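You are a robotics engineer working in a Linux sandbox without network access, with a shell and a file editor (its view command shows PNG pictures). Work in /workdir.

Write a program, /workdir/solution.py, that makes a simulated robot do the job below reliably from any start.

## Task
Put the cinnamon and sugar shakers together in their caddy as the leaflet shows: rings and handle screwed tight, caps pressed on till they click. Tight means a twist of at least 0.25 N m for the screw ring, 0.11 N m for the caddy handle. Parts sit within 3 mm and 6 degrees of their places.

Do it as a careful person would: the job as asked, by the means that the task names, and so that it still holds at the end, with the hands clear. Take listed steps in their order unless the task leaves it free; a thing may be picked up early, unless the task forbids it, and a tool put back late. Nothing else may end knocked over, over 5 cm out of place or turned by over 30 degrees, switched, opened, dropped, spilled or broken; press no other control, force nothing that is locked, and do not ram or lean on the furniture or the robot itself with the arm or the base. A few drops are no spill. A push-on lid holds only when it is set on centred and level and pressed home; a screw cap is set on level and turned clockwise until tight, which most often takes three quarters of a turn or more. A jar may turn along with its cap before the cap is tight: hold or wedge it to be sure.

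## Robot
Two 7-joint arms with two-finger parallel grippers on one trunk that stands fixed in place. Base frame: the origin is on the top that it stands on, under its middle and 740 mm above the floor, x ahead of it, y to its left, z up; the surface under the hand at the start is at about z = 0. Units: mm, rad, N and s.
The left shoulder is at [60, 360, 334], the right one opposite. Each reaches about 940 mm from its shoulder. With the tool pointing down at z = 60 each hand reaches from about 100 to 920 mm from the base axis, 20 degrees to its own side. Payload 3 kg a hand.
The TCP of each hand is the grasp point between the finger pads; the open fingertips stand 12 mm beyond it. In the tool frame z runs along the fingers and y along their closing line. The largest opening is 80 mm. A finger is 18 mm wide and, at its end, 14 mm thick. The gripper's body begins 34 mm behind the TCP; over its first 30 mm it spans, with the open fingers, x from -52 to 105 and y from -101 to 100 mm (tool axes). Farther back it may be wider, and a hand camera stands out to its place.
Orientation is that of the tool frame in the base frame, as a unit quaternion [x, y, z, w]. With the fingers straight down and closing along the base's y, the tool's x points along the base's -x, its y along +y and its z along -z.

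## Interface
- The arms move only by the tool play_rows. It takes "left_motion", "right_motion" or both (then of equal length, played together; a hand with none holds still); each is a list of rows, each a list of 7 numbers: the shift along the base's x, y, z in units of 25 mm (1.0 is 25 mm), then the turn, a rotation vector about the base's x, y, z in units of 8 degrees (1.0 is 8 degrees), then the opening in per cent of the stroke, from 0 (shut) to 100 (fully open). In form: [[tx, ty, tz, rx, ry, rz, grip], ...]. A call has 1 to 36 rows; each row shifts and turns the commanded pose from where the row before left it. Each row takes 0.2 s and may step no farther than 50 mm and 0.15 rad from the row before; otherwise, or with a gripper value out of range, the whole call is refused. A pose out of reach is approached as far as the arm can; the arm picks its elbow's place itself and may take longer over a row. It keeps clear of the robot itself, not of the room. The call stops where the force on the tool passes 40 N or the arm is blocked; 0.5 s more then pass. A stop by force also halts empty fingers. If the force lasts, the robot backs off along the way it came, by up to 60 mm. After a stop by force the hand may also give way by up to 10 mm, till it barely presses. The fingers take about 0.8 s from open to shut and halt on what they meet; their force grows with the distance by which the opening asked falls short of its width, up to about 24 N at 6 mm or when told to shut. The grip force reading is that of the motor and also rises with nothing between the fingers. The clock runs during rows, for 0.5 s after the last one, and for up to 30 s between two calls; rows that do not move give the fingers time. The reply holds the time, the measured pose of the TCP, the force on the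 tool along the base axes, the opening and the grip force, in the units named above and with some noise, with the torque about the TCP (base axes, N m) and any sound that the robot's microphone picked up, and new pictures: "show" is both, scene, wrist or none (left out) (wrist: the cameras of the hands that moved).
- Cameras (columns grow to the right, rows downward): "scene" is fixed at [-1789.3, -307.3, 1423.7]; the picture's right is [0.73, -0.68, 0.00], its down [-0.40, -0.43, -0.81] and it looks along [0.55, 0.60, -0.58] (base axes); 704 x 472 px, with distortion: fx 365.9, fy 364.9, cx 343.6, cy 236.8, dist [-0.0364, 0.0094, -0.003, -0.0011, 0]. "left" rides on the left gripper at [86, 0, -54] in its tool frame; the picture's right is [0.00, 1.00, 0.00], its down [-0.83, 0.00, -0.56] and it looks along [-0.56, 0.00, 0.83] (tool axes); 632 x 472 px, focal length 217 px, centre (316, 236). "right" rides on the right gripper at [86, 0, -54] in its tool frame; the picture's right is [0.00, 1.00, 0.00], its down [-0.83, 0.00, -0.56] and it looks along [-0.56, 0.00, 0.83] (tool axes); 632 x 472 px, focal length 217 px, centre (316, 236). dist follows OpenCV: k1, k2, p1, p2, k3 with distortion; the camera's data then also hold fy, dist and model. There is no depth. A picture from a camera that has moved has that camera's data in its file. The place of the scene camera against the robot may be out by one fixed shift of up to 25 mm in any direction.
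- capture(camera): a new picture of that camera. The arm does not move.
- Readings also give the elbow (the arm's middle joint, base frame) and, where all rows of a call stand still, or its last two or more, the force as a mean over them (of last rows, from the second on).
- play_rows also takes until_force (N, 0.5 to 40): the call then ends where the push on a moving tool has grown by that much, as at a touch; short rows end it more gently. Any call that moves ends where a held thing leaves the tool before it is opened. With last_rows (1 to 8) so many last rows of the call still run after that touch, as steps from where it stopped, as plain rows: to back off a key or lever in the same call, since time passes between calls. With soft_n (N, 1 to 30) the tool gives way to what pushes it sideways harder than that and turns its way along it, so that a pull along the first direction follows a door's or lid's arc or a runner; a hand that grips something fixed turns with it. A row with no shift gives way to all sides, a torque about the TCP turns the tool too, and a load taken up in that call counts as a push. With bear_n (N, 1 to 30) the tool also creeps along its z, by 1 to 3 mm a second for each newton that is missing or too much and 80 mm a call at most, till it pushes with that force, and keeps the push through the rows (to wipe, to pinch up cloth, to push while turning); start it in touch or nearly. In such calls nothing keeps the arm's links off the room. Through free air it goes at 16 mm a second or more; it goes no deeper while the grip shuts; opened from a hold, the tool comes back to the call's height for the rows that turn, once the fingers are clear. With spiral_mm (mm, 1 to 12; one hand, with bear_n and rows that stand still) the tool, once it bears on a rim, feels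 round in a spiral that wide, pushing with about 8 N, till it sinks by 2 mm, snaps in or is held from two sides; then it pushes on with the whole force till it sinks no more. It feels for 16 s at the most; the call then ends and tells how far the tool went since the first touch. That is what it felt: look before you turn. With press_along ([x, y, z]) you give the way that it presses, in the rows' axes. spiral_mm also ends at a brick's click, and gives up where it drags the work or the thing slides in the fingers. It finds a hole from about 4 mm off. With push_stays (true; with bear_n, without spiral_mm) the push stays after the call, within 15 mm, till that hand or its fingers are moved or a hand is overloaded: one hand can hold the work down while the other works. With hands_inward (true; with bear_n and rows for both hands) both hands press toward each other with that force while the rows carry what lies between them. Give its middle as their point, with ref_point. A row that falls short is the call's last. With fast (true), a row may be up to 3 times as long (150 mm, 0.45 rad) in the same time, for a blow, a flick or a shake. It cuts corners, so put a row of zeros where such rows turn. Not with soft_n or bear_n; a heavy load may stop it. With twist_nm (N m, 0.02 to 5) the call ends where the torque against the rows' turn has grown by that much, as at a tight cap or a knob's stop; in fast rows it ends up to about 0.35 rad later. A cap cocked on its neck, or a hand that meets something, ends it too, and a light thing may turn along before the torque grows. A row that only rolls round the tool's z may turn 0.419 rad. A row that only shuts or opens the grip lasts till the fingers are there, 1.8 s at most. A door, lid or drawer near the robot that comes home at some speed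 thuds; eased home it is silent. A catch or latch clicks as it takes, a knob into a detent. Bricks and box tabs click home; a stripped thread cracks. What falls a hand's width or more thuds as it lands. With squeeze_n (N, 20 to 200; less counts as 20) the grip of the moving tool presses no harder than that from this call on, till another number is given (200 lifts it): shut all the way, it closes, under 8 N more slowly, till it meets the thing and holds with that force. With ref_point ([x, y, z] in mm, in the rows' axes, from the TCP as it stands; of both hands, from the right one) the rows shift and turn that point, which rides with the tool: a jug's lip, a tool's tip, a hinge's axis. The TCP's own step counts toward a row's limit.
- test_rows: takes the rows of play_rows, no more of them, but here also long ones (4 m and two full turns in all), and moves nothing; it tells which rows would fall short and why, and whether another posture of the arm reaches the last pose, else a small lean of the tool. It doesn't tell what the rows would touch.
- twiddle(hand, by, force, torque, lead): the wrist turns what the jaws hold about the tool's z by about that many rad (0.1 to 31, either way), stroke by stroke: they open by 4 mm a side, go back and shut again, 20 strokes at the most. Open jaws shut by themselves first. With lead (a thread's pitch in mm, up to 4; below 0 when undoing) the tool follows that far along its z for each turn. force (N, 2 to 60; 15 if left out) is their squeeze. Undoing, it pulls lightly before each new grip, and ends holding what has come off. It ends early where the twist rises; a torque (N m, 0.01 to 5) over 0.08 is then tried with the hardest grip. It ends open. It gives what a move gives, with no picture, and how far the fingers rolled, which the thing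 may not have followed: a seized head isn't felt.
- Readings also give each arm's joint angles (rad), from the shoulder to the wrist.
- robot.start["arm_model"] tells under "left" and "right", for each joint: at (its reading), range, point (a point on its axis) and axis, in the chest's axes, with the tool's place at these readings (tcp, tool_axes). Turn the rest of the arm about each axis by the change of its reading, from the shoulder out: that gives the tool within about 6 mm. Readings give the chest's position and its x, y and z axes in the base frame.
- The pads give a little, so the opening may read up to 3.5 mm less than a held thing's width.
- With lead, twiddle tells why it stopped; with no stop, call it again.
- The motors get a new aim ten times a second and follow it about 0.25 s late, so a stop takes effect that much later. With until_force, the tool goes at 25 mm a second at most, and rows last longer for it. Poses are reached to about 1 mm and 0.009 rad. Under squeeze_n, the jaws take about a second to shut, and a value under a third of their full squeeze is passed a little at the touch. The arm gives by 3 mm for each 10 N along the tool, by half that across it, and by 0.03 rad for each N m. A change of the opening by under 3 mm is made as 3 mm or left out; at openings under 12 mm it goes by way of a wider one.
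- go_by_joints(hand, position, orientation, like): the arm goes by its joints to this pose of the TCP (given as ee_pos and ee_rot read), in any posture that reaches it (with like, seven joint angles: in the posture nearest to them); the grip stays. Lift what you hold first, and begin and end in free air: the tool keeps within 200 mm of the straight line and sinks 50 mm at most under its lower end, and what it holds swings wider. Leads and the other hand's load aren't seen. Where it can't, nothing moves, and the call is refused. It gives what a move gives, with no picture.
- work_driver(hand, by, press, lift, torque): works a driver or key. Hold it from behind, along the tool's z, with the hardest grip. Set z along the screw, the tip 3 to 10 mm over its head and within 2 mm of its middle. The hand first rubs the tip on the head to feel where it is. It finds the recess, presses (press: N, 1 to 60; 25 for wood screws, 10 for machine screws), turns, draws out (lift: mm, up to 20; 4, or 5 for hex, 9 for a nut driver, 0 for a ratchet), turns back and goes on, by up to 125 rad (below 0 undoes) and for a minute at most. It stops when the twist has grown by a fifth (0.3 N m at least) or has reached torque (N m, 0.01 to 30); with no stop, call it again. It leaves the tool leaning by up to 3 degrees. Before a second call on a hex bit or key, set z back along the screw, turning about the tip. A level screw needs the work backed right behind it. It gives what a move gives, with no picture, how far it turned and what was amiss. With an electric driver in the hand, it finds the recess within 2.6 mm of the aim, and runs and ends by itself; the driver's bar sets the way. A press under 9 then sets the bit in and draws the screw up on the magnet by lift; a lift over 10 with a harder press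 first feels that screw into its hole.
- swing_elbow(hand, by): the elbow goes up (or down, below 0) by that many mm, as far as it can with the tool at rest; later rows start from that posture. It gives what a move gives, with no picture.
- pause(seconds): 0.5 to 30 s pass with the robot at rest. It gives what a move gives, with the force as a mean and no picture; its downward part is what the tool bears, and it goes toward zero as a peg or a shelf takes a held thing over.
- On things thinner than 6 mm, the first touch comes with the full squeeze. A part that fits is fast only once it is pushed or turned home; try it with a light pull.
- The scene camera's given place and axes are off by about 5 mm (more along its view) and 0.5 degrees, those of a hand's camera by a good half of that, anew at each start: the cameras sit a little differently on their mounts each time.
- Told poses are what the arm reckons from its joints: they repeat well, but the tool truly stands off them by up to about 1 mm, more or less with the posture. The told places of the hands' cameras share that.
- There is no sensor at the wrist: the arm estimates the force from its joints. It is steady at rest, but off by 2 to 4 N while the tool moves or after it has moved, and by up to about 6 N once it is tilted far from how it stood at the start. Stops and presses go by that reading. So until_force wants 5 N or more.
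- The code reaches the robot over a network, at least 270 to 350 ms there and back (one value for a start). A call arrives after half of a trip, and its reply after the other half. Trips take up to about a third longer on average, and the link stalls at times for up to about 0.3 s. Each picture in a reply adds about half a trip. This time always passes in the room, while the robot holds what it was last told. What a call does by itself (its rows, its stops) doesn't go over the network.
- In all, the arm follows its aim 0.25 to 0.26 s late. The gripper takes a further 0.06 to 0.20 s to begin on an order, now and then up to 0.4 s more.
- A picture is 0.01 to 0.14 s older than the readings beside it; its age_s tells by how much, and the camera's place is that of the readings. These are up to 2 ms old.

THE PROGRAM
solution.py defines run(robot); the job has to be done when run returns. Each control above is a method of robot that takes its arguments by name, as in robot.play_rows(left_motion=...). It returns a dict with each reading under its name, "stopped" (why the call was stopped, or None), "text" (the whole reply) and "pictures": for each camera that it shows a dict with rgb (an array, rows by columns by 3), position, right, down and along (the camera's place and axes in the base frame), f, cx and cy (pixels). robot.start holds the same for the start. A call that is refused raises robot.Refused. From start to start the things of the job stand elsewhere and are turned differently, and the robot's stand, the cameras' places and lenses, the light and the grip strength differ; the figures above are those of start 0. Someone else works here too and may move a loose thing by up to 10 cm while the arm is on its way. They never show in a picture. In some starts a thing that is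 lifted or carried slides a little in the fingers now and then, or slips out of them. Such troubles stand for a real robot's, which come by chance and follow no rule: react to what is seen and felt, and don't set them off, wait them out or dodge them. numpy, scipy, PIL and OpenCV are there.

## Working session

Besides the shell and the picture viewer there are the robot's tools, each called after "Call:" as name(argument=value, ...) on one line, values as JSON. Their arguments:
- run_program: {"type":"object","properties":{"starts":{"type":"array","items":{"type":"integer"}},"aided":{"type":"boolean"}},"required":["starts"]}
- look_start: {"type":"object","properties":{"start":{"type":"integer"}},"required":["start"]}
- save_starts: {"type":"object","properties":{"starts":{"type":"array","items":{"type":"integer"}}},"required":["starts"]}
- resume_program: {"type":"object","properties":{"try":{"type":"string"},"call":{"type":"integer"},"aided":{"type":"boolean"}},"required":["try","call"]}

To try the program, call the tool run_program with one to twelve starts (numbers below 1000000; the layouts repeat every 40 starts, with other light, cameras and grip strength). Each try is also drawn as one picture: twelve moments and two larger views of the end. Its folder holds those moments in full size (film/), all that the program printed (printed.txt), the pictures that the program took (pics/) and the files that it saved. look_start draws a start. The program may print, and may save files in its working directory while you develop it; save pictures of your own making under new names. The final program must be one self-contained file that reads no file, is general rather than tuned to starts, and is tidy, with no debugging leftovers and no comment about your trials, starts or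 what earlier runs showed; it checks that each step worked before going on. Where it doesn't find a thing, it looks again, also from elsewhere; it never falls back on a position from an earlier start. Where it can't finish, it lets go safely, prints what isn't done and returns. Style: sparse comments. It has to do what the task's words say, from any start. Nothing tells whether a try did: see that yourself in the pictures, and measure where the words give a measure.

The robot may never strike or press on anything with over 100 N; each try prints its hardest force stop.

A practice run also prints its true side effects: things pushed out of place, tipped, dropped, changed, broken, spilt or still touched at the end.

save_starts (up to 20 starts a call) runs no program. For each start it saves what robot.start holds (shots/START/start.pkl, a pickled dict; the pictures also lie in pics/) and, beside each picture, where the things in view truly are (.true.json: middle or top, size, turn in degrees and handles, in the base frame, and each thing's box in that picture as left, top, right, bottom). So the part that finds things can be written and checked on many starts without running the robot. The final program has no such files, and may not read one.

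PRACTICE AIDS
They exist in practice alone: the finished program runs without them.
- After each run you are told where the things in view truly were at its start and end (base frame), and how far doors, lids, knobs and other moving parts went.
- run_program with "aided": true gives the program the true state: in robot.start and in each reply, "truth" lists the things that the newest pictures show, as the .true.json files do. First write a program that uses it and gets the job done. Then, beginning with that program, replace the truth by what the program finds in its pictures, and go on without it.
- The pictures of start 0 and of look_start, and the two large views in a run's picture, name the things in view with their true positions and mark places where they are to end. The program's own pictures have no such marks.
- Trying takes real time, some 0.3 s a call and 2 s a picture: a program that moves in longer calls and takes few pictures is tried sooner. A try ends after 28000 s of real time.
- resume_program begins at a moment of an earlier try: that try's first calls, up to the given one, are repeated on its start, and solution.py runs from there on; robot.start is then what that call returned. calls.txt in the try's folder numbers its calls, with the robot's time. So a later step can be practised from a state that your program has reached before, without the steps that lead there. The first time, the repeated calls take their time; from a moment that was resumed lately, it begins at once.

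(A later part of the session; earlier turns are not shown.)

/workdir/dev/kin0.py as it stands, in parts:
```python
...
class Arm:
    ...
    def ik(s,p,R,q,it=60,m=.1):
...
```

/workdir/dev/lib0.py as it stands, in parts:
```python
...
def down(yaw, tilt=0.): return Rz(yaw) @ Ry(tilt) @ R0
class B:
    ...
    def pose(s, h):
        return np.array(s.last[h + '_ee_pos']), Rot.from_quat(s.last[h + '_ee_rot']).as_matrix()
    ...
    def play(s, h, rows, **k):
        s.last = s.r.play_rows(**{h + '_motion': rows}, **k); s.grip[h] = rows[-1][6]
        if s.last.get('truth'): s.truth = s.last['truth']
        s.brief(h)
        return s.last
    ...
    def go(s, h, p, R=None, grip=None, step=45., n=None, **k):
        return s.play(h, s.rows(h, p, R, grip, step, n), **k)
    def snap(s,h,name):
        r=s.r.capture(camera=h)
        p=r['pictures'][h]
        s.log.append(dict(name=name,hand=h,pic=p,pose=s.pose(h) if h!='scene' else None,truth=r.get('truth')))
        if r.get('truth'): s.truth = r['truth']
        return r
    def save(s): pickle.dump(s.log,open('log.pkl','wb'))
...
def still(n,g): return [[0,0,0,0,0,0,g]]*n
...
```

```bash
cd /workdir && ls && cat dev/lib0.py && cat dev/kin0.py && cat dev/e10.py
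```

```text
dev
pics
runs
shots
solution.py
src
start0
tab.py
import numpy as np, pickle
from scipy.spatial.transform import Rotation as Rot
R0 = np.diag([-1., 1, -1])
def Rz(a): return Rot.from_euler('z', a).as_matrix()
def Ry(a): return Rot.from_euler('y', a).as_matrix()
def down(yaw, tilt=0.): return Rz(yaw) @ Ry(tilt) @ R0
class B:
    def __init__(s, robot):
        s.r = robot; s.last = robot.start; s.grip = {'left': 100, 'right': 100}; s.log=[]
        s.truth = robot.start.get('truth')
    def pose(s, h):
        return np.array(s.last[h + '_ee_pos']), Rot.from_quat(s.last[h + '_ee_rot']).as_matrix()
    def rows(s, h, p, R, grip=None, step=45., n=None):
        p0, Ra = s.pose(h)
        d = np.array(p, float) - p0
        w = Rot.from_matrix(R @ Ra.T).as_rotvec() if R is not None else np.zeros(3)
        n = n or int(max(1, np.ceil(np.linalg.norm(d) / step), np.ceil(np.linalg.norm(w) / .14)))
        g = s.grip[h] if grip is None else grip
        return [list(d / n / 25) + list(np.degrees(w) / n / 8) + [g]] * n
    def play(s, h, rows, **k):
        s.last = s.r.play_rows(**{h + '_motion': rows}, **k); s.grip[h] = rows[-1][6]
        if s.last.get('truth'): s.truth = s.last['truth']
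        s.brief(h)
        return s.last
    def brief(s,h):
        l=s.last
        print(' ',h,'t',l['time'],l[h+'_ee_pos'],'F',l[h+'_wrist_force'],'T',l[h+'_ft_torque'],'op',l[h+'_opening'],l[h+'_gripper_force'],'q',np.round(l[h+'_joint angles'],2),'stop',l['stopped'], {k:v for k,v in l.items() if not k.startswith(('left','right','chest')) and k not in('time','text','stopped','pictures','truth','head pan, tilt') and not k.startswith('stopped')})
    def go(s, h, p, R=None, grip=None, step=45., n=None, **k):
        return s.play(h, s.rows(h, p, R, grip, step, n), **k)
    def snap(s,h,name):
        r=s.r.capture(camera=h)
        p=r['pictures'][h]
        s.log.append(dict(name=name,hand=h,pic=p,pose=s.pose(h) if h!='scene' else None,truth=r.get('truth')))
        if r.get('truth'): s.truth = r['truth']
        return r
    def save(s): pickle.dump(s.log,open('log.pkl','wb'))
    def find(s,name): return [t for t in s.truth if t['name']==name]
def still(n,g): return [[0,0,0,0,0,0,g]]*n
def say(r):
    print('   >>',[l for l in r['text'].split('\n') if not l.startswith(('left_','right_','chest','head','time'))])
def tr(b,*names):
    for t in b.truth:
        if any(n in t['name'] for n in names): print('     T',t['name'],t['centre'],t['yaw'],t['tilt'],t['foot_top_z'])
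import numpy as np,pickle
from scipy.spatial.transform import Rotation as Rot
class Arm:
    def __init__(s,start,h):
        m=start['arm_model'][h]; C=np.array(start['chest axes']).T; c=np.array(start['chest position'])
        s.at=np.array(m['at']); s.lo,s.hi=np.array(m['range']).T
        s.pt=np.array(m['point'])@C.T+c; ax=np.array(m['axis'])@C.T; s.ax=ax/np.linalg.norm(ax,axis=1)[:,None]
        s.tcp=C@m['tcp']+c; s.R=Rot.from_matrix(C@np.array(m['tool_axes']).T).as_matrix()
    def fk(s,q):
        n=len(q); R=np.tile(np.eye(3),(n,1,1)); t=np.zeros((n,3)); P=[];A=[]
        for i in range(7):
            p=R@s.pt[i]+t; a=R@s.ax[i]; P.append(p);A.append(a)
            R=R@Rot.from_rotvec(np.outer(q[:,i]-s.at[i],s.ax[i])).as_matrix(); t=p-R@s.pt[i]
        return R@s.tcp+t,R@s.R,np.stack(P,1),np.stack(A,1)
    def ik(s,p,R,q,it=60,m=.1):
        q=q.copy(); mid=(s.lo+s.hi)/2; half=(s.hi-s.lo)/2
        for k in range(it):
            t,Rt,P,A=s.fk(q)
            e=np.c_[(p-t)/400,Rot.from_matrix(R@Rt.transpose(0,2,1)).as_rotvec()]
            J=np.concatenate([np.cross(A,t[:,None]-P)/400,A],2).transpose(0,2,1)
            Ji=J.transpose(0,2,1)@np.linalg.inv(J@J.transpose(0,2,1)+1e-3*np.eye(6))
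            u=(q-mid)/half; g=-0.25*u**7*(k<it-8)
            dq=(Ji@(e-(J@g[...,None])[...,0])[...,None])[...,0]+g
            q=np.clip(q+dq/np.maximum(1,np.abs(dq).max(1)/.4)[:,None],s.lo+m,s.hi-m)
        return q,np.linalg.norm(e,axis=1)<.004,P
def run(robot):
    b=B(robot); rad=np.radians
    A={h:Arm(robot.start,h) for h in('left','right')}
    def q_for(h,p,R):
        q,ok,P=A[h].ik(np.array(p,float),R[None],np.array([[0,0,0,2.2,0,1,0.]])); return q[0]
    def gj(h,p,R):
        b.last=robot.go_by_joints(hand=h,position=list(map(float,p)),orientation=list(Rot.from_matrix(R).as_quat()),like=list(q_for(h,p,R))); b.brief(h)
    for h in('left','right'):
        p,R=b.pose(h); b.go(h,[p[0],p[1],380],R)
    for h,sg in(('left',1),('right',-1)):
        gj(h,[300,sg*720,380],down(sg*rad(55)))
    for h,ys in(('right',(-350,-120)),('left',(110,340,570))):
        views=[(y,x,t) for y in ys for x,t in((390,24),(230,34))]
        for y,x,t in views:
            R=down(0,rad(t)); p=np.array([x,y,350.])-R@[86,0,-54]
            b.go(h,p,R); b.snap(h,f'{x}_{y}')
        sg=1 if h=='left' else -1
        gj(h,[300,sg*720,380],down(sg*rad(55)))
    b.save()
```

```bash
cd /workdir && cat tab.py && python3 tab.py | head -60; ls runs | tail -30; cat dev/mont.py dev/bp.py
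```

```text
import json,pickle,glob,os
for s in range(40):
    if not os.path.exists(f'shots/{s}'): continue
    T={}
    for c in ('scene','left','right'):
        for t in json.load(open(f'shots/{s}/pics/000_{c}.true.json'))['things']:
            T[(t['name'],tuple(t['centre']))]=t
    d=pickle.load(open(f'shots/{s}/start.pkl','rb'))
    print(s,'L',d['left_ee_pos'],'R',d['right_ee_pos'])
    print('   ','; '.join(f"{k[0]} {int(k[1][0])},{int(k[1][1])}"+(f" y{int(t['yaw'])}" if k[0] in('shaker caddy','leaflet') else '') for k,t in sorted(T.items()) if not k[0].startswith('candied')))
0 L [535.1, 162.3, 328.0] R [525.0, -360.7, 342.7]
    brown cap 303,-9; caddy handle 269,357; cinnamon shaker 208,18; fruit dish 317,-530; gold sieve 390,230; leaflet 574,-21 y-95; screw ring 304,104; screw ring 385,-143; shaker caddy 160,-85 y173; silver sieve 239,-251; sugar shaker 239,212; white cap 297,-95
1 L [395.6, 570.4, 314.3] R [557.9, 47.9, 320.3]
    caddy handle 246,306; cinnamon shaker 209,-211; gold sieve 388,297; handle holder 246,306; leaflet 510,24 y-85; screw ring 168,195; screw ring 269,-19; shaker caddy 301,145 y58; silver sieve 138,-108; sugar shaker 468,292; white cap 377,374
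2 L [539.1, 173.5, 302.0] R [504.1, -271.4, 336.7]
    brown cap 265,-196; caddy handle 429,230; cinnamon shaker 259,-321; gold sieve 297,221; handle holder 429,230; leaflet 576,-55 y-97; screw ring 124,-131; screw ring 279,38; shaker caddy 316,-65 y6; silver sieve 389,-192; sugar shaker 170,58; white cap 354,88
3 L [588.1, 114.8, 273.4] R [444.3, -311.5, 320.6]
    brown cap 230,-112; caddy handle 323,127; cinnamon shaker 241,-382; gold sieve 314,44; handle holder 323,127; leaflet 592,-202 y-83; screw ring 141,18; screw ring 216,-227; shaker caddy 323,-133 y-96; silver sieve 334,-378; sugar shaker 506,127; white cap 131,237
4 L [516.7, 191.8, 262.9] R [611.7, -311.9, 291.7]
    brown cap 272,-207; caddy handle 272,174; cinnamon shaker 188,-172; gold sieve 370,-118; handle holder 272,174; leaflet 608,-87 y-88; screw ring 368,389; screw ring 400,-224; shaker caddy 340,49 y-6; silver sieve 204,96; sugar shaker 104,165; white cap 148,6
5 L [633.4, 278.4, 321.6] R [529.2, -156.5, 274.1]
    brown cap 388,79; cinnamon shaker 300,-209; gold sieve 229,274; handle holder 321,200; leaflet 581,30 y-92; screw ring 208,-119; screw ring 407,-267; shaker caddy 290,52 y-83; sugar shaker 427,210; white cap 200,1
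6 L [553.7, 82.0, 329.9] R [496.7, -367.8, 280.7]
    brown cap 232,-246; caddy handle 373,334; cinnamon shaker 427,-235; fruit dish 317,-530; gold sieve 294,-154; leaflet 598,-55 y-92; screw ring 140,-252; screw ring 432,141; shaker caddy 180,-34 y33; silver sieve 211,-171; sugar shaker 325,108; white cap 423,241
7 L [459.0, 301.0, 323.1] R [643.5, -163.4, 273.5]
    brown cap 150,-185; caddy handle 414,329; cinnamon shaker 319,-262; gold sieve 225,-19; handle holder 414,329; leaflet 575,-21 y-92; screw ring 99,-85; screw ring 316,-107; shaker caddy 359,146 y174; silver sieve 417,-66; sugar shaker 455,245; white cap 210,243
8 L [557.5, 49.6, 266.9] R [502.9, -399.7, 260.8]
    brown cap 229,-302; cinnamon shaker 412,-135; fruit dish 317,-530; leaflet 597,62 y-87; leaflet 623,-780 y-90; screw ring 425,14; shaker caddy 225,-120 y173; silver sieve 395,-277; sugar shaker 259,19; white cap 384,120
9 L [554.7, 317.2, 339.0] R [601.4, -295.1, 334.2]
    brown cap 355,-68; caddy handle 379,255; gold sieve 59,210; handle holder 379,255; leaflet 578,101 y-91; screw ring 328,-167; screw ring 401,369; shaker caddy 213,-22 y16; silver sieve 224,-219; sugar shaker 374,170; white cap 244,170
10 L [473.6, 343.4, 347.5] R [485.2, 1.4, 339.7]
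    brown cap 92,-156; caddy handle 193,274; cinnamon shaker 373,-289; gold sieve 289,268; handle holder 193,274; leaflet 466,85 y-85; screw ring 221,-196; shaker caddy 238,-55 y-13; sugar shaker 245,60; white cap 75,214
11 L [192.4, 758.5, 283.9] R [484.3, 29.9, 320.1]
    brown cap 410,322; caddy handle 165,593; cinnamon shaker 374,-31; fruit dish 317,-230; gold sieve 349,471; handle holder 165,593; leaflet 591,338 y-88; screw ring 152,234; screw ring 203,384; shaker caddy 366,191 y-24; sugar shaker 323,728; white cap 301,299
12 L [552.1, -92.2, 284.6] R [402.3, -549.3, 329.7]
    brown cap 258,-454; caddy handle 252,198; cinnamon shaker 272,-332; fruit dish 267,-680; gold sieve 225,-191; leaflet 560,-135 y-88; screw ring 71,120; shaker caddy 159,4 y177; silver sieve 113,-199; sugar shaker 318,48; white cap 217,-108
13 L [643.0, 240.3, 262.4] R [517.2, -272.1, 275.8]
    brown cap 404,-236; caddy handle 322,150; cinnamon shaker 320,-171; gold sieve 270,-68; handle holder 322,150; leaflet 590,-102 y-96; screw ring 178,-92; screw ring 418,101; shaker caddy 207,68 y105; silver sieve 277,-279; sugar shaker 484,199; white cap 403,208
14 L [539.4, 342.6, 270.5] R [596.8, -161.5, 317.4]
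    caddy handle 322,355; cinnamon shaker 206,-238; gold sieve 78,212; handle holder 322,355; leaflet 606,26 y-92; screw ring 305,-171; screw ring 395,37; shaker caddy 269,0 y-93; silver sieve 166,-32; sugar shaker 290,187; white cap 424,139
15 L [652.6, 181.2, 348.9] R [593.4, -333.8, 303.3]
    brown cap 127,-109; caddy handle 283,201; cinnamon shaker 178,-22; gold sieve 397,180; leaflet 603,-106 y-89; screw ring 262,95; screw ring 441,-136; shaker caddy 280,-103 y-100; silver sieve 263,-284; sugar shaker 354,46; white cap 180,239
16 L [549.2, -110.4, 281.5] R [400.5, -438.8, 265.2]
    brown cap 396,-38; fruit dish 317,-630; gold sieve 382,49; leaflet 578,-95 y-86; screw ring 131,-453; screw ring 228,81; shaker caddy 360,-409 y-80; silver sieve 191,-276; sugar shaker 107,101; white cap 293,-138
17 L [590.1, 254.5, 347.8] R [503.0, -267.5, 293.3]
    brown cap 365,-166; caddy handle 207,375; cinnamon shaker 286,75; fruit dish 267,-480; gold sieve 295,199; leaflet 529,-56 y-93; screw ring 21,160; screw ring 360,-87; shaker caddy 198,-136 y21; silver sieve 199,26; sugar shaker 347,344; white cap 108,194
18 L [621.9, 309.3, 340.7] R [577.3, -149.9, 304.2]
    cinnamon shaker 310,-140; gold sieve 237,-56; leaflet 539,163 y-96; screw ring 148,199; screw ring 180,73; shaker caddy 306,86 y-118; silver sieve 100,-166; sugar shaker 225,396; white cap 339,431
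19 L [489.5, 233.2, 306.3] R [518.0, -304.3, 347.5]
    brown cap 376,-219; caddy handle 287,247; cinnamon shaker 115,-64; gold sieve 111,87; handle holder 287,247; leaflet 582,-29 y-88; screw ring 177,-153; screw ring 293,336; shaker caddy 293,-18 y-100; silver sieve 271,-152; sugar shaker 326,120; white cap 429,243
20 L [473.1, 200.8, 347.5] R [573.1, -360.3, 239.8]
    brown cap 397,-108; caddy handle 284,278; cinnamon shaker 357,-294; fruit dish 317,-530; handle holder 284,278; leaflet 555,89 y-88; screw ring 161,-100; screw ring 388,259; shaker caddy 290,-72 y-101; silver sieve 171,-232; sugar shaker 64,234
21 L [580.6, 336.8, 260.5] R [504.1, -179.4, 303.9]
    brown cap 172,-23; caddy handle 225,331; cinnamon shaker 256,25; gold sieve 232,-113; handle holder 225,331; leaflet 554,-33 y-88; screw ring 322,-131; shaker caddy 321,175 y-154; silver sieve 358,-308; sugar shaker 73,108; white cap 457,297
22 L [607.5, 69.5, 319.0] R [526.5, -393.0, 273.8]
    brown cap 278,-144; caddy handle 261,224; cinnamon shaker 305,-422; fruit dish 267,-580; gold sieve 152,120; leaflet 532,-74 y-93; screw ring 210,-347; screw ring 233,128; shaker caddy 153,-39 y52; silver sieve 164,-212; sugar shaker 343,94; white cap 361,12
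23 L [632.5, -50.8, 277.9] R [447.9, -520.3, 352.8]
    brown cap 401,-399; caddy handle 362,142; cinnamon shaker 334,-412; fruit dish 317,-630; gold sieve 144,-183; leaflet 595,-163 y-88; screw ring 336,-322; screw ring 359,60; shaker caddy 210,-57 y-146; silver sieve 327,-197; sugar shaker 431,-79; white cap 173,113
24 L [535.2, 304.6, 350.4] R [679.9, -129.6, 272.8]
    brown cap 336,-217; caddy handle 302,259; cinnamon shaker 249,-191; gold sieve 210,212; handle holder 302,259; leaflet 590,-52 y-96; screw ring 335,-318; screw ring 336,-65; shaker caddy 330,45 y-173; silver sieve 189,-21; sugar shaker 289,163; white cap 489,207
25 L [512.8, 415.4, 263.6] R [610.3, -85.9, 317.0]
    brown cap 184,198; caddy handle 287,298; cinnamon shaker 329,-326; gold sieve 131,5; handle holder 287,298; leaflet 581,29 y-90; screw ring 401,168; screw ring 419,18; shaker caddy 298,10 y-100; silver sieve 93,-131; white cap 366,290
26 L [426.3, 467.0, 273.1] R [529.2, 93.8, 282.7]
    brown cap 316,-12; caddy handle 324,622; cinnamon shaker 260,122; gold sieve 438,510; handle holder 324,622; leaflet 599,289 y-90; screw ring 270,424; screw ring 438,320; shaker caddy 86,143 y103; silver sieve 285,230; sugar shaker 399,589; white cap 288,325
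27 L [502.0, 372.4, 305.3] R [576.2, -41.0, 282.1]
    brown cap 74,-79; caddy handle 231,243; gold sieve 356,323; handle holder 231,243; leaflet 529,161 y-89; screw ring 330,45; screw ring 330,236; shaker caddy 165,62 y0; silver sieve 202,-170; sugar shaker 154,172; white cap 351,148
28 L [551.7, -92.1, 302.5] R [400.0, -487.7, 302.1]
    brown cap 351,-191; caddy handle 183,202; cinnamon shaker 423,-287; fruit dish 317,-630; gold sieve 292,-284; leaflet 589,-116 y-85; screw ring 333,119; screw ring 446,-424; shaker caddy 272,-111 y-90; silver sieve 145,-205; sugar shaker 469,217; white cap 113,50
29 L [634.3, -60.8, 299.3] R [380.9, -448.4, 306.3]
    brown cap 263,-464; caddy handle 421,147; cinnamon shaker 382,-394; fruit dish 317,-630; gold sieve 295,-231; leaflet 618,-93 y-91; screw ring 275,-110; shaker caddy 336,-14 y3; silver sieve 314,-313; sugar shaker 292,101
002_start1
004_start4
005_start4
006_start4
007_start4
008_start4
009_start4
010_start4
011_start4
012_start4
013_start4
014_start4
015_start4
016_start4
017_start4
018_start4
019_start4
020_start16
020_start31
import pickle,cv2,numpy as np,sys
run=sys.argv[1]; names=sys.argv[2].split(',')
x0,x1,y0,y1=eval(sys.argv[3]) if len(sys.argv)>3 else (196,436,170,410)
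sc=float(sys.argv[4]) if len(sys.argv)>4 else 1.6
D={l['name']:l for l in pickle.load(open(f'runs/{run}/log.pkl','rb'))}
ims=[]
for n in names:
    im=cv2.resize(D[n]['pic']['rgb'][y0:y1,x0:x1,::-1],None,fx=sc,fy=sc,interpolation=cv2.INTER_CUBIC); cv2.putText(im,n,(5,20),0,.6,(255,0,0),2); ims.append(im)
k=max(1,1950//ims[0].shape[1])
if len(ims)>k:
  while len(ims)%k: ims.append(ims[0]*0)
cv2.imwrite('pics/b.png',np.vstack([np.hstack(ims[i:i+k]) for i in range(0,len(ims),k)]))
import pickle,numpy as np
def bp(p,uv,z):
    d=p['along']+p['right']*(uv[0]-p['cx'])/p['f']+p['down']*(uv[1]-p['cy'])/p['f']
    return p['position']+d*(z-p['position'][2])/d[2]
def circ(P):
    P=np.array(P)[:,:2]; A=np.c_[2*P,np.ones(len(P))]; s=np.linalg.lstsq(A,(P**2).sum(1),rcond=None)[0]
    return s[:2],np.sqrt(s[2]+s[:2]@s[:2])
```

```bash
cd /workdir && python3 - <<'E'
import pickle,cv2,numpy as np
for run in ['020_start16']:
    L=pickle.load(open(f'runs/{run}/log.pkl','rb'))
    ims=[]
    for l in L:
        im=l['pic']['rgb'][:,:,::-1].copy(); cv2.putText(im,l['name'],(5,20),0,.6,(255,0,0),2); ims.append(im)
        print(l['name'],[ (t['name'],t['centre']) for t in l['truth'] if 'shaker' in t['name']])
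    ims+= [ims[0]*0]*2
    cv2.imwrite('pics/b.png',np.vstack([np.hstack(ims[i:i+3]) for i in range(0,12,3)]))
print(L[0]['truth'][0], L[0]['pic'].keys())
E
```

```text
390_-350 [('shaker caddy', [360.0, -409.0, 19.0]), ('cinnamon shaker', [239.0, -44.0, 41.0]), ('sugar shaker', [107.0, 101.0, 41.0])]
230_-350 [('shaker caddy', [360.0, -409.0, 19.0]), ('cinnamon shaker', [239.0, -44.0, 41.0]), ('sugar shaker', [107.0, 101.0, 41.0])]
390_-120 [('shaker caddy', [360.0, -409.0, 19.0]), ('cinnamon shaker', [239.0, -44.0, 41.0]), ('sugar shaker', [107.0, 101.0, 41.0])]
230_-120 [('shaker caddy', [360.0, -409.0, 19.0]), ('cinnamon shaker', [239.0, -44.0, 41.0]), ('sugar shaker', [107.0, 101.0, 41.0])]
390_110 [('shaker caddy', [360.0, -409.0, 19.0]), ('cinnamon shaker', [239.0, -44.0, 41.0]), ('sugar shaker', [107.0, 101.0, 41.0])]
230_110 [('shaker caddy', [360.0, -409.0, 19.0]), ('cinnamon shaker', [239.0, -44.0, 41.0]), ('sugar shaker', [107.0, 101.0, 41.0])]
390_340 [('shaker caddy', [360.0, -409.0, 19.0]), ('cinnamon shaker', [239.0, -44.0, 41.0]), ('sugar shaker', [107.0, 101.0, 41.0])]
230_340 [('shaker caddy', [360.0, -409.0, 19.0]), ('cinnamon shaker', [239.0, -44.0, 41.0]), ('sugar shaker', [107.0, 101.0, 41.0])]
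390_570 [('shaker caddy', [360.0, -409.0, 19.0]), ('cinnamon shaker', [239.0, -44.0, 41.0]), ('sugar shaker', [107.0, 101.0, 41.0])]
230_570 [('shaker caddy', [360.0, -409.0, 19.0]), ('cinnamon shaker', [239.0, -44.0, 41.0]), ('sugar shaker', [107.0, 101.0, 41.0])]
{'name': 'shaker caddy', 'centre': [360.0, -409.0, 19.0], 'size': [164.0, 76.0, 38.0], 'yaw': -80.0, 'tilt': 0, 'foot_top_z': [0.0, 38.0]} dict_keys(['position', 'right', 'down', 'along', 'f', 'cx', 'cy', 'age_s', 'rgb'])
```

View /workdir/pics/b.png

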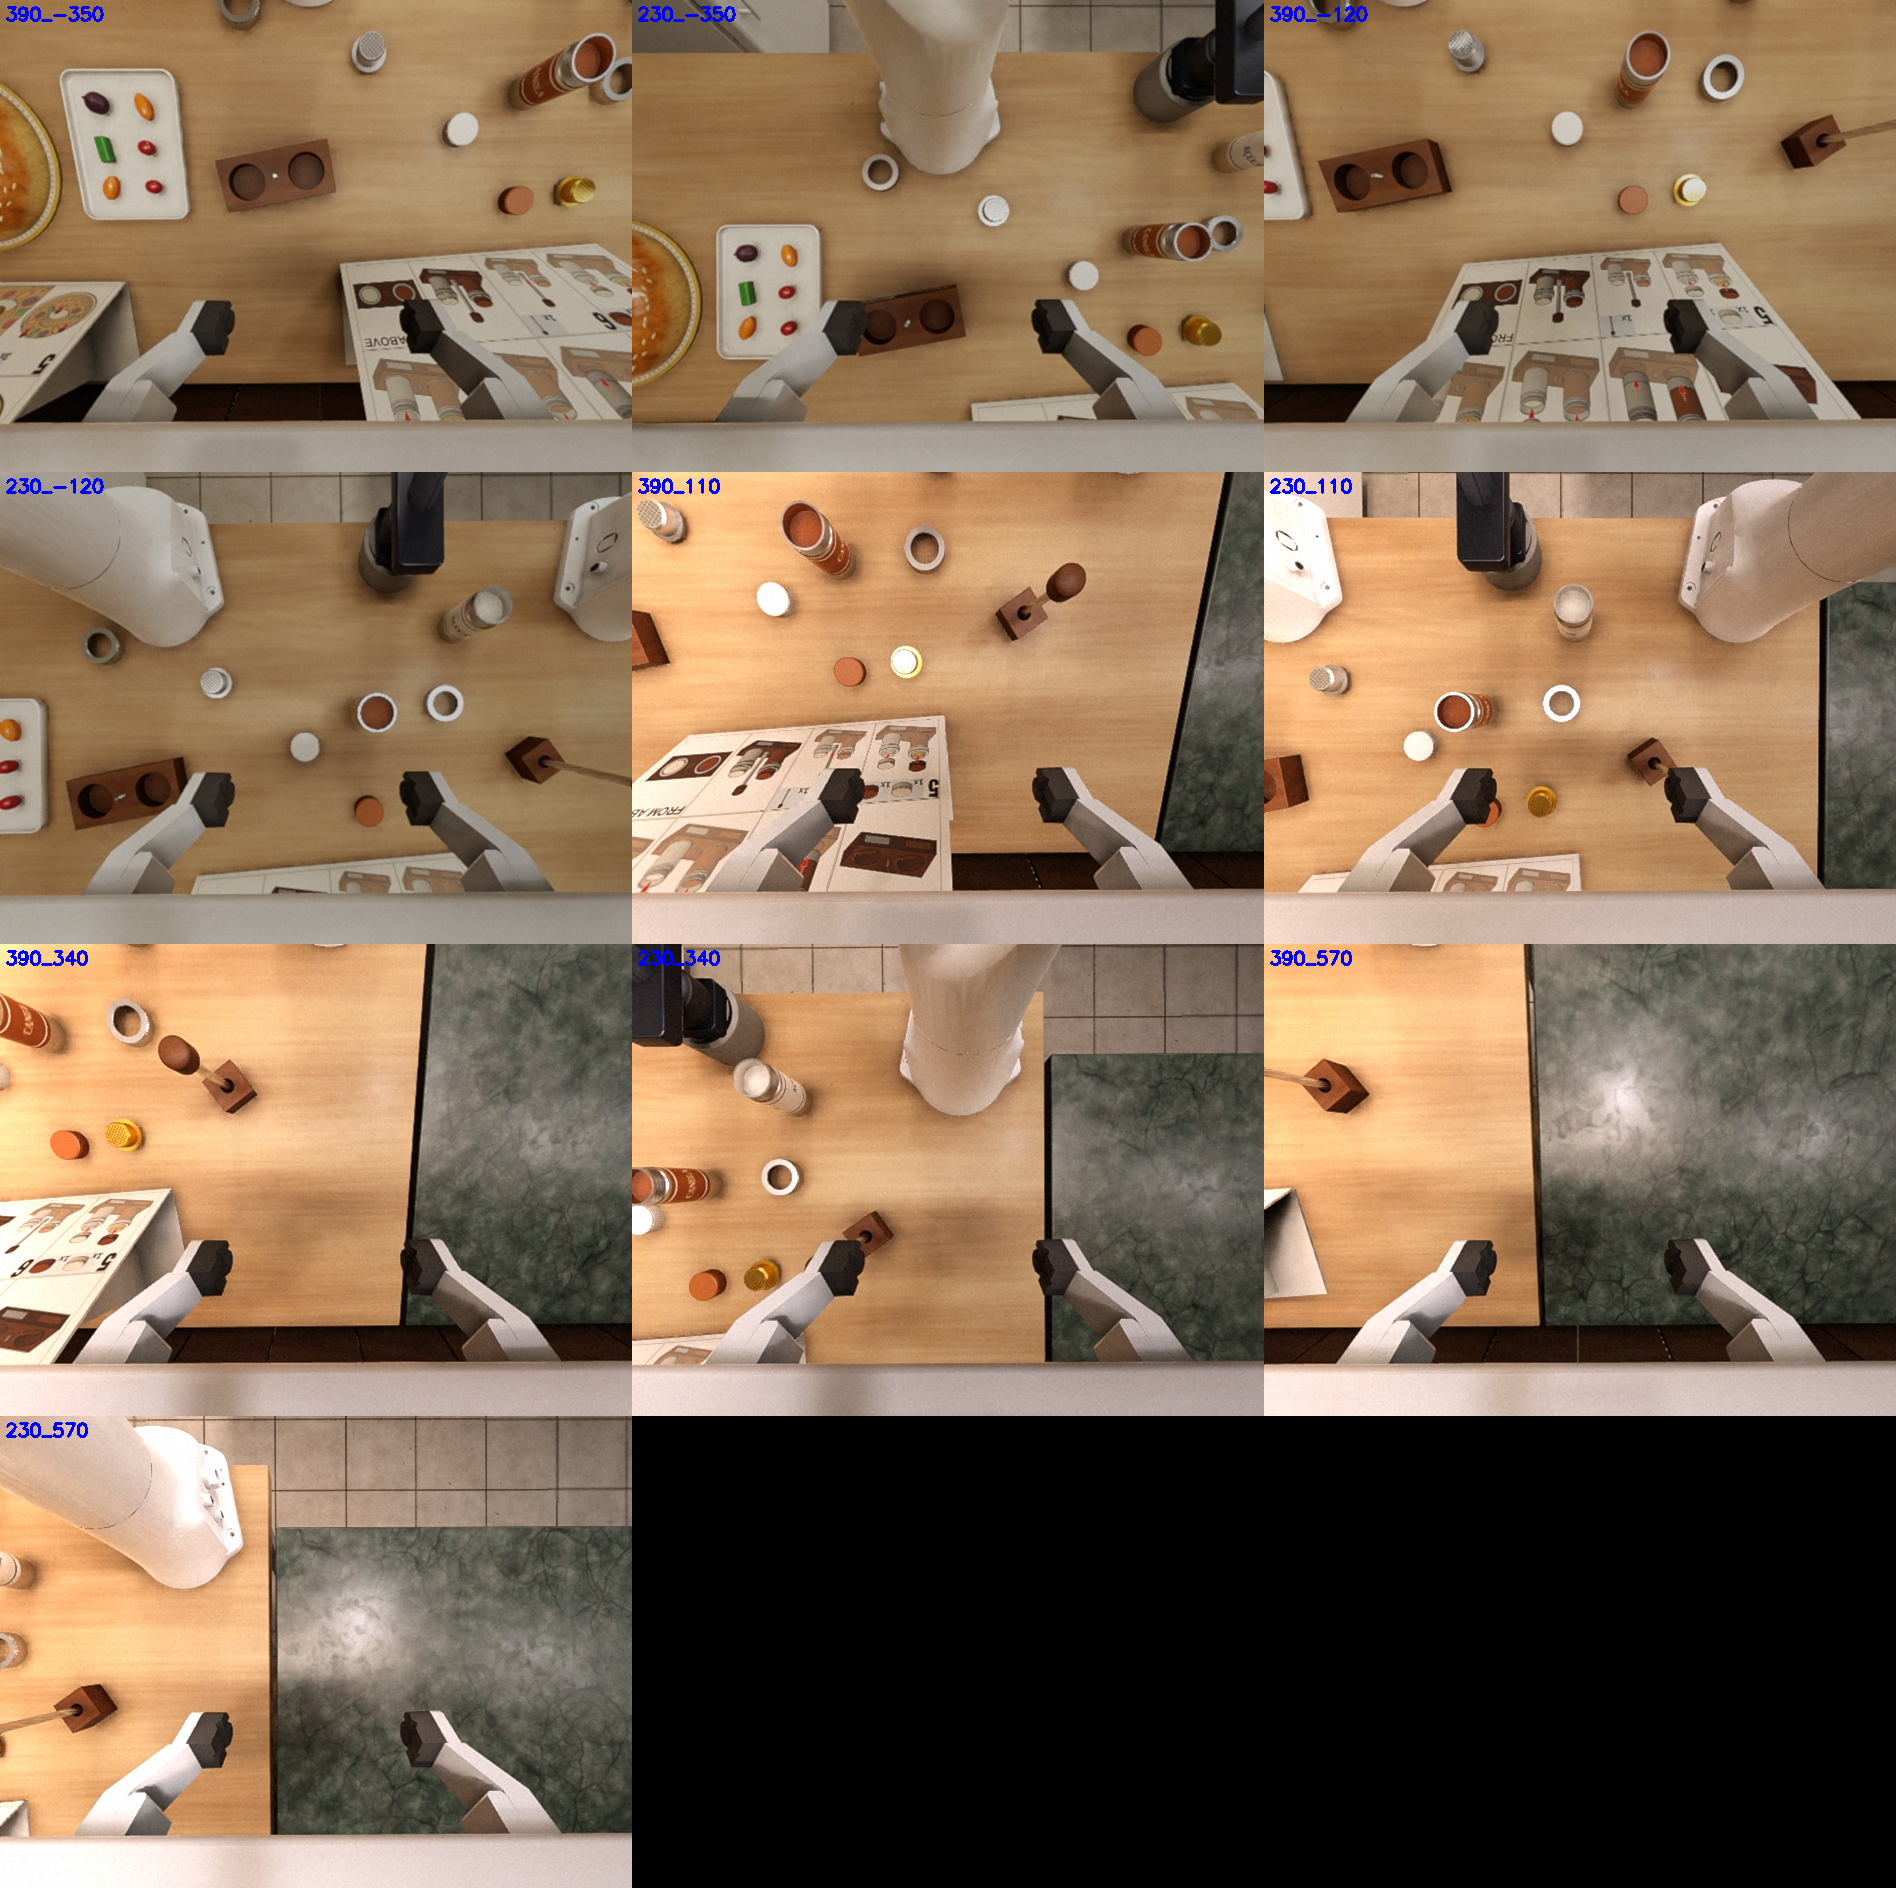

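```bash
cd /workdir && python3 - <<'E'
import pickle,cv2,numpy as np,json
ims=[];sc=[]
for s in range(40):
    d=pickle.load(open(f'shots/{s}/start.pkl','rb'))
    ims.append(cv2.resize(d['pictures']['left']['rgb'][:400,:,::-1],None,fx=.38,fy=.38,interpolation=cv2.INTER_AREA))
    p=d['pictures']['scene']; v=np.array([0,0,300])-p['position']; z=v@p['along']
    sc.append((round(float(z)),s,round(v@p['right']/z*p['f']+p['cx']),round(v@p['down']/z*p['f']+p['cy']),np.round(p['position'])))
cv2.imwrite('pics/b.png',np.vstack([np.hstack(ims[i:i+8]) for i in range(0,40,8)]))
for x in sorted(sc,key=lambda x:x[0])[:10]: print(x)
E
```

```text
(539, 17, 397, 355, array([-97.,  38., 865.]))
(546, 4, 355, 361, array([-86.,   7., 866.]))
(546, 13, 344, 327, array([-85.,   0., 866.]))
(546, 24, 345, 356, array([-86.,   1., 866.]))
(548, 3, 336, 322, array([-87.,  -7., 866.]))
(549, 23, 317, 331, array([-92., -19., 864.]))
(549, 35, 338, 331, array([-88.,  -4., 865.]))
(551, 22, 335, 336, array([-89.,  -6., 864.]))
(552, 28, 334, 313, array([-90.,  -8., 864.]))
(553, 15, 343, 315, array([-91.,  -0., 863.]))
```

View /workdir/pics/b.png

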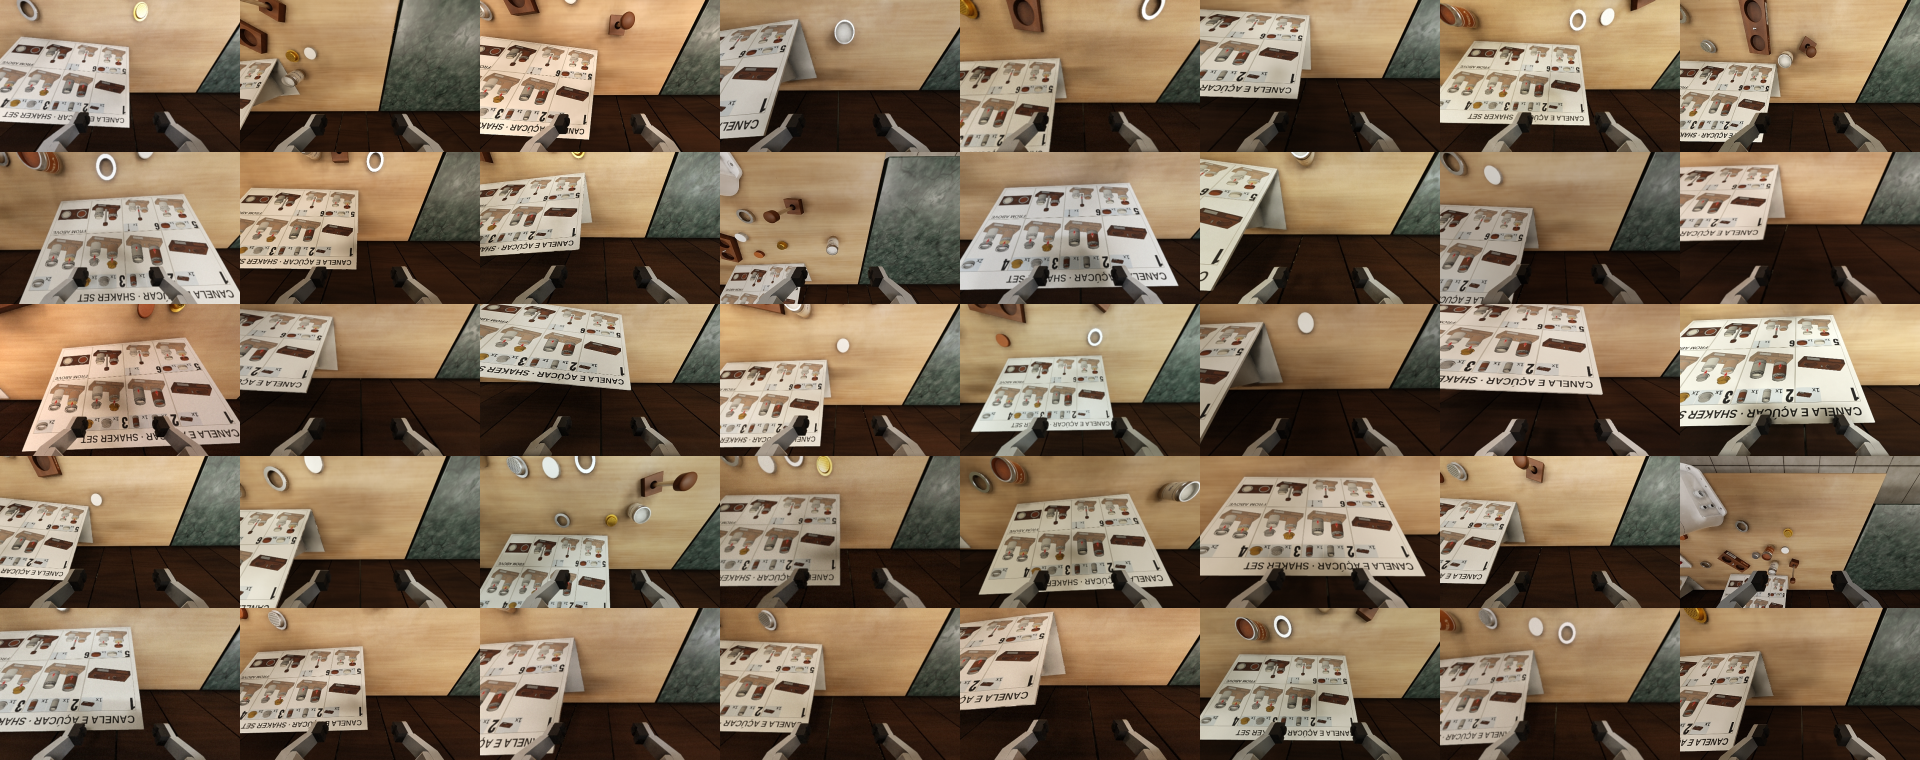

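```bash
cd /workdir && cat > dev/e11.py <<'E'
def run(robot):
    b=B(robot); rad=np.radians
    b.brief=lambda h:None
    A={h:Arm(robot.start,h) for h in('left','right')}
    def gj(h,p,R):
        q,ok,P=A[h].ik(np.array(p,float),R[None],np.array([[0,0,0,2.2,0,1,0.]]))
        b.last=robot.go_by_joints(hand=h,position=list(map(float,p)),orientation=list(Rot.from_matrix(R).as_quat()),like=list(q[0]))
    for h in('left','right'):
        p,R=b.pose(h); b.go(h,[p[0],p[1],380],R)
    for h,sg in(('left',1),('right',-1)):
        gj(h,[300,sg*720,380],down(sg*rad(55)))
    h='right'
    gj(h,[380,0,330],down(0,rad(30)))
    gj(h,[330,0,300],down(rad(0),rad(70))); b.snap(h,'front')
    gj(h,[330,-200,330],down(rad(-30),rad(60))); b.snap(h,'side')
    gj(h,[330,200,330],down(rad(30),rad(60))); b.snap(h,'side2')
    gj(h,[340,49,330],down(rad(84)))
    b.go(h,[340,49,70],down(rad(84)),grip=66)
    b.go(h,[340,49,24],down(rad(84)),until_force=10); print(b.last['stopped'],b.pose(h)[0])
    b.play(h,still(1,0)); print(b.last['right_opening']); b.snap(h,'grip')
    b.go(h,[340,49,60],down(rad(84)))
    b.go(h,[410,10,60],down(rad(134))); b.snap(h,'carry')
    b.go(h,[410,10,20],down(rad(134)),until_force=6); print(b.last['stopped'],b.pose(h)[0])
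    b.play(h,still(1,66))
    b.go(h,[410,10,200],down(rad(134))); b.snap(h,'end')
    b.save()
E
cat dev/lib0.py dev/kin0.py dev/e11.py > solution.py
```

```text
(no output)
```

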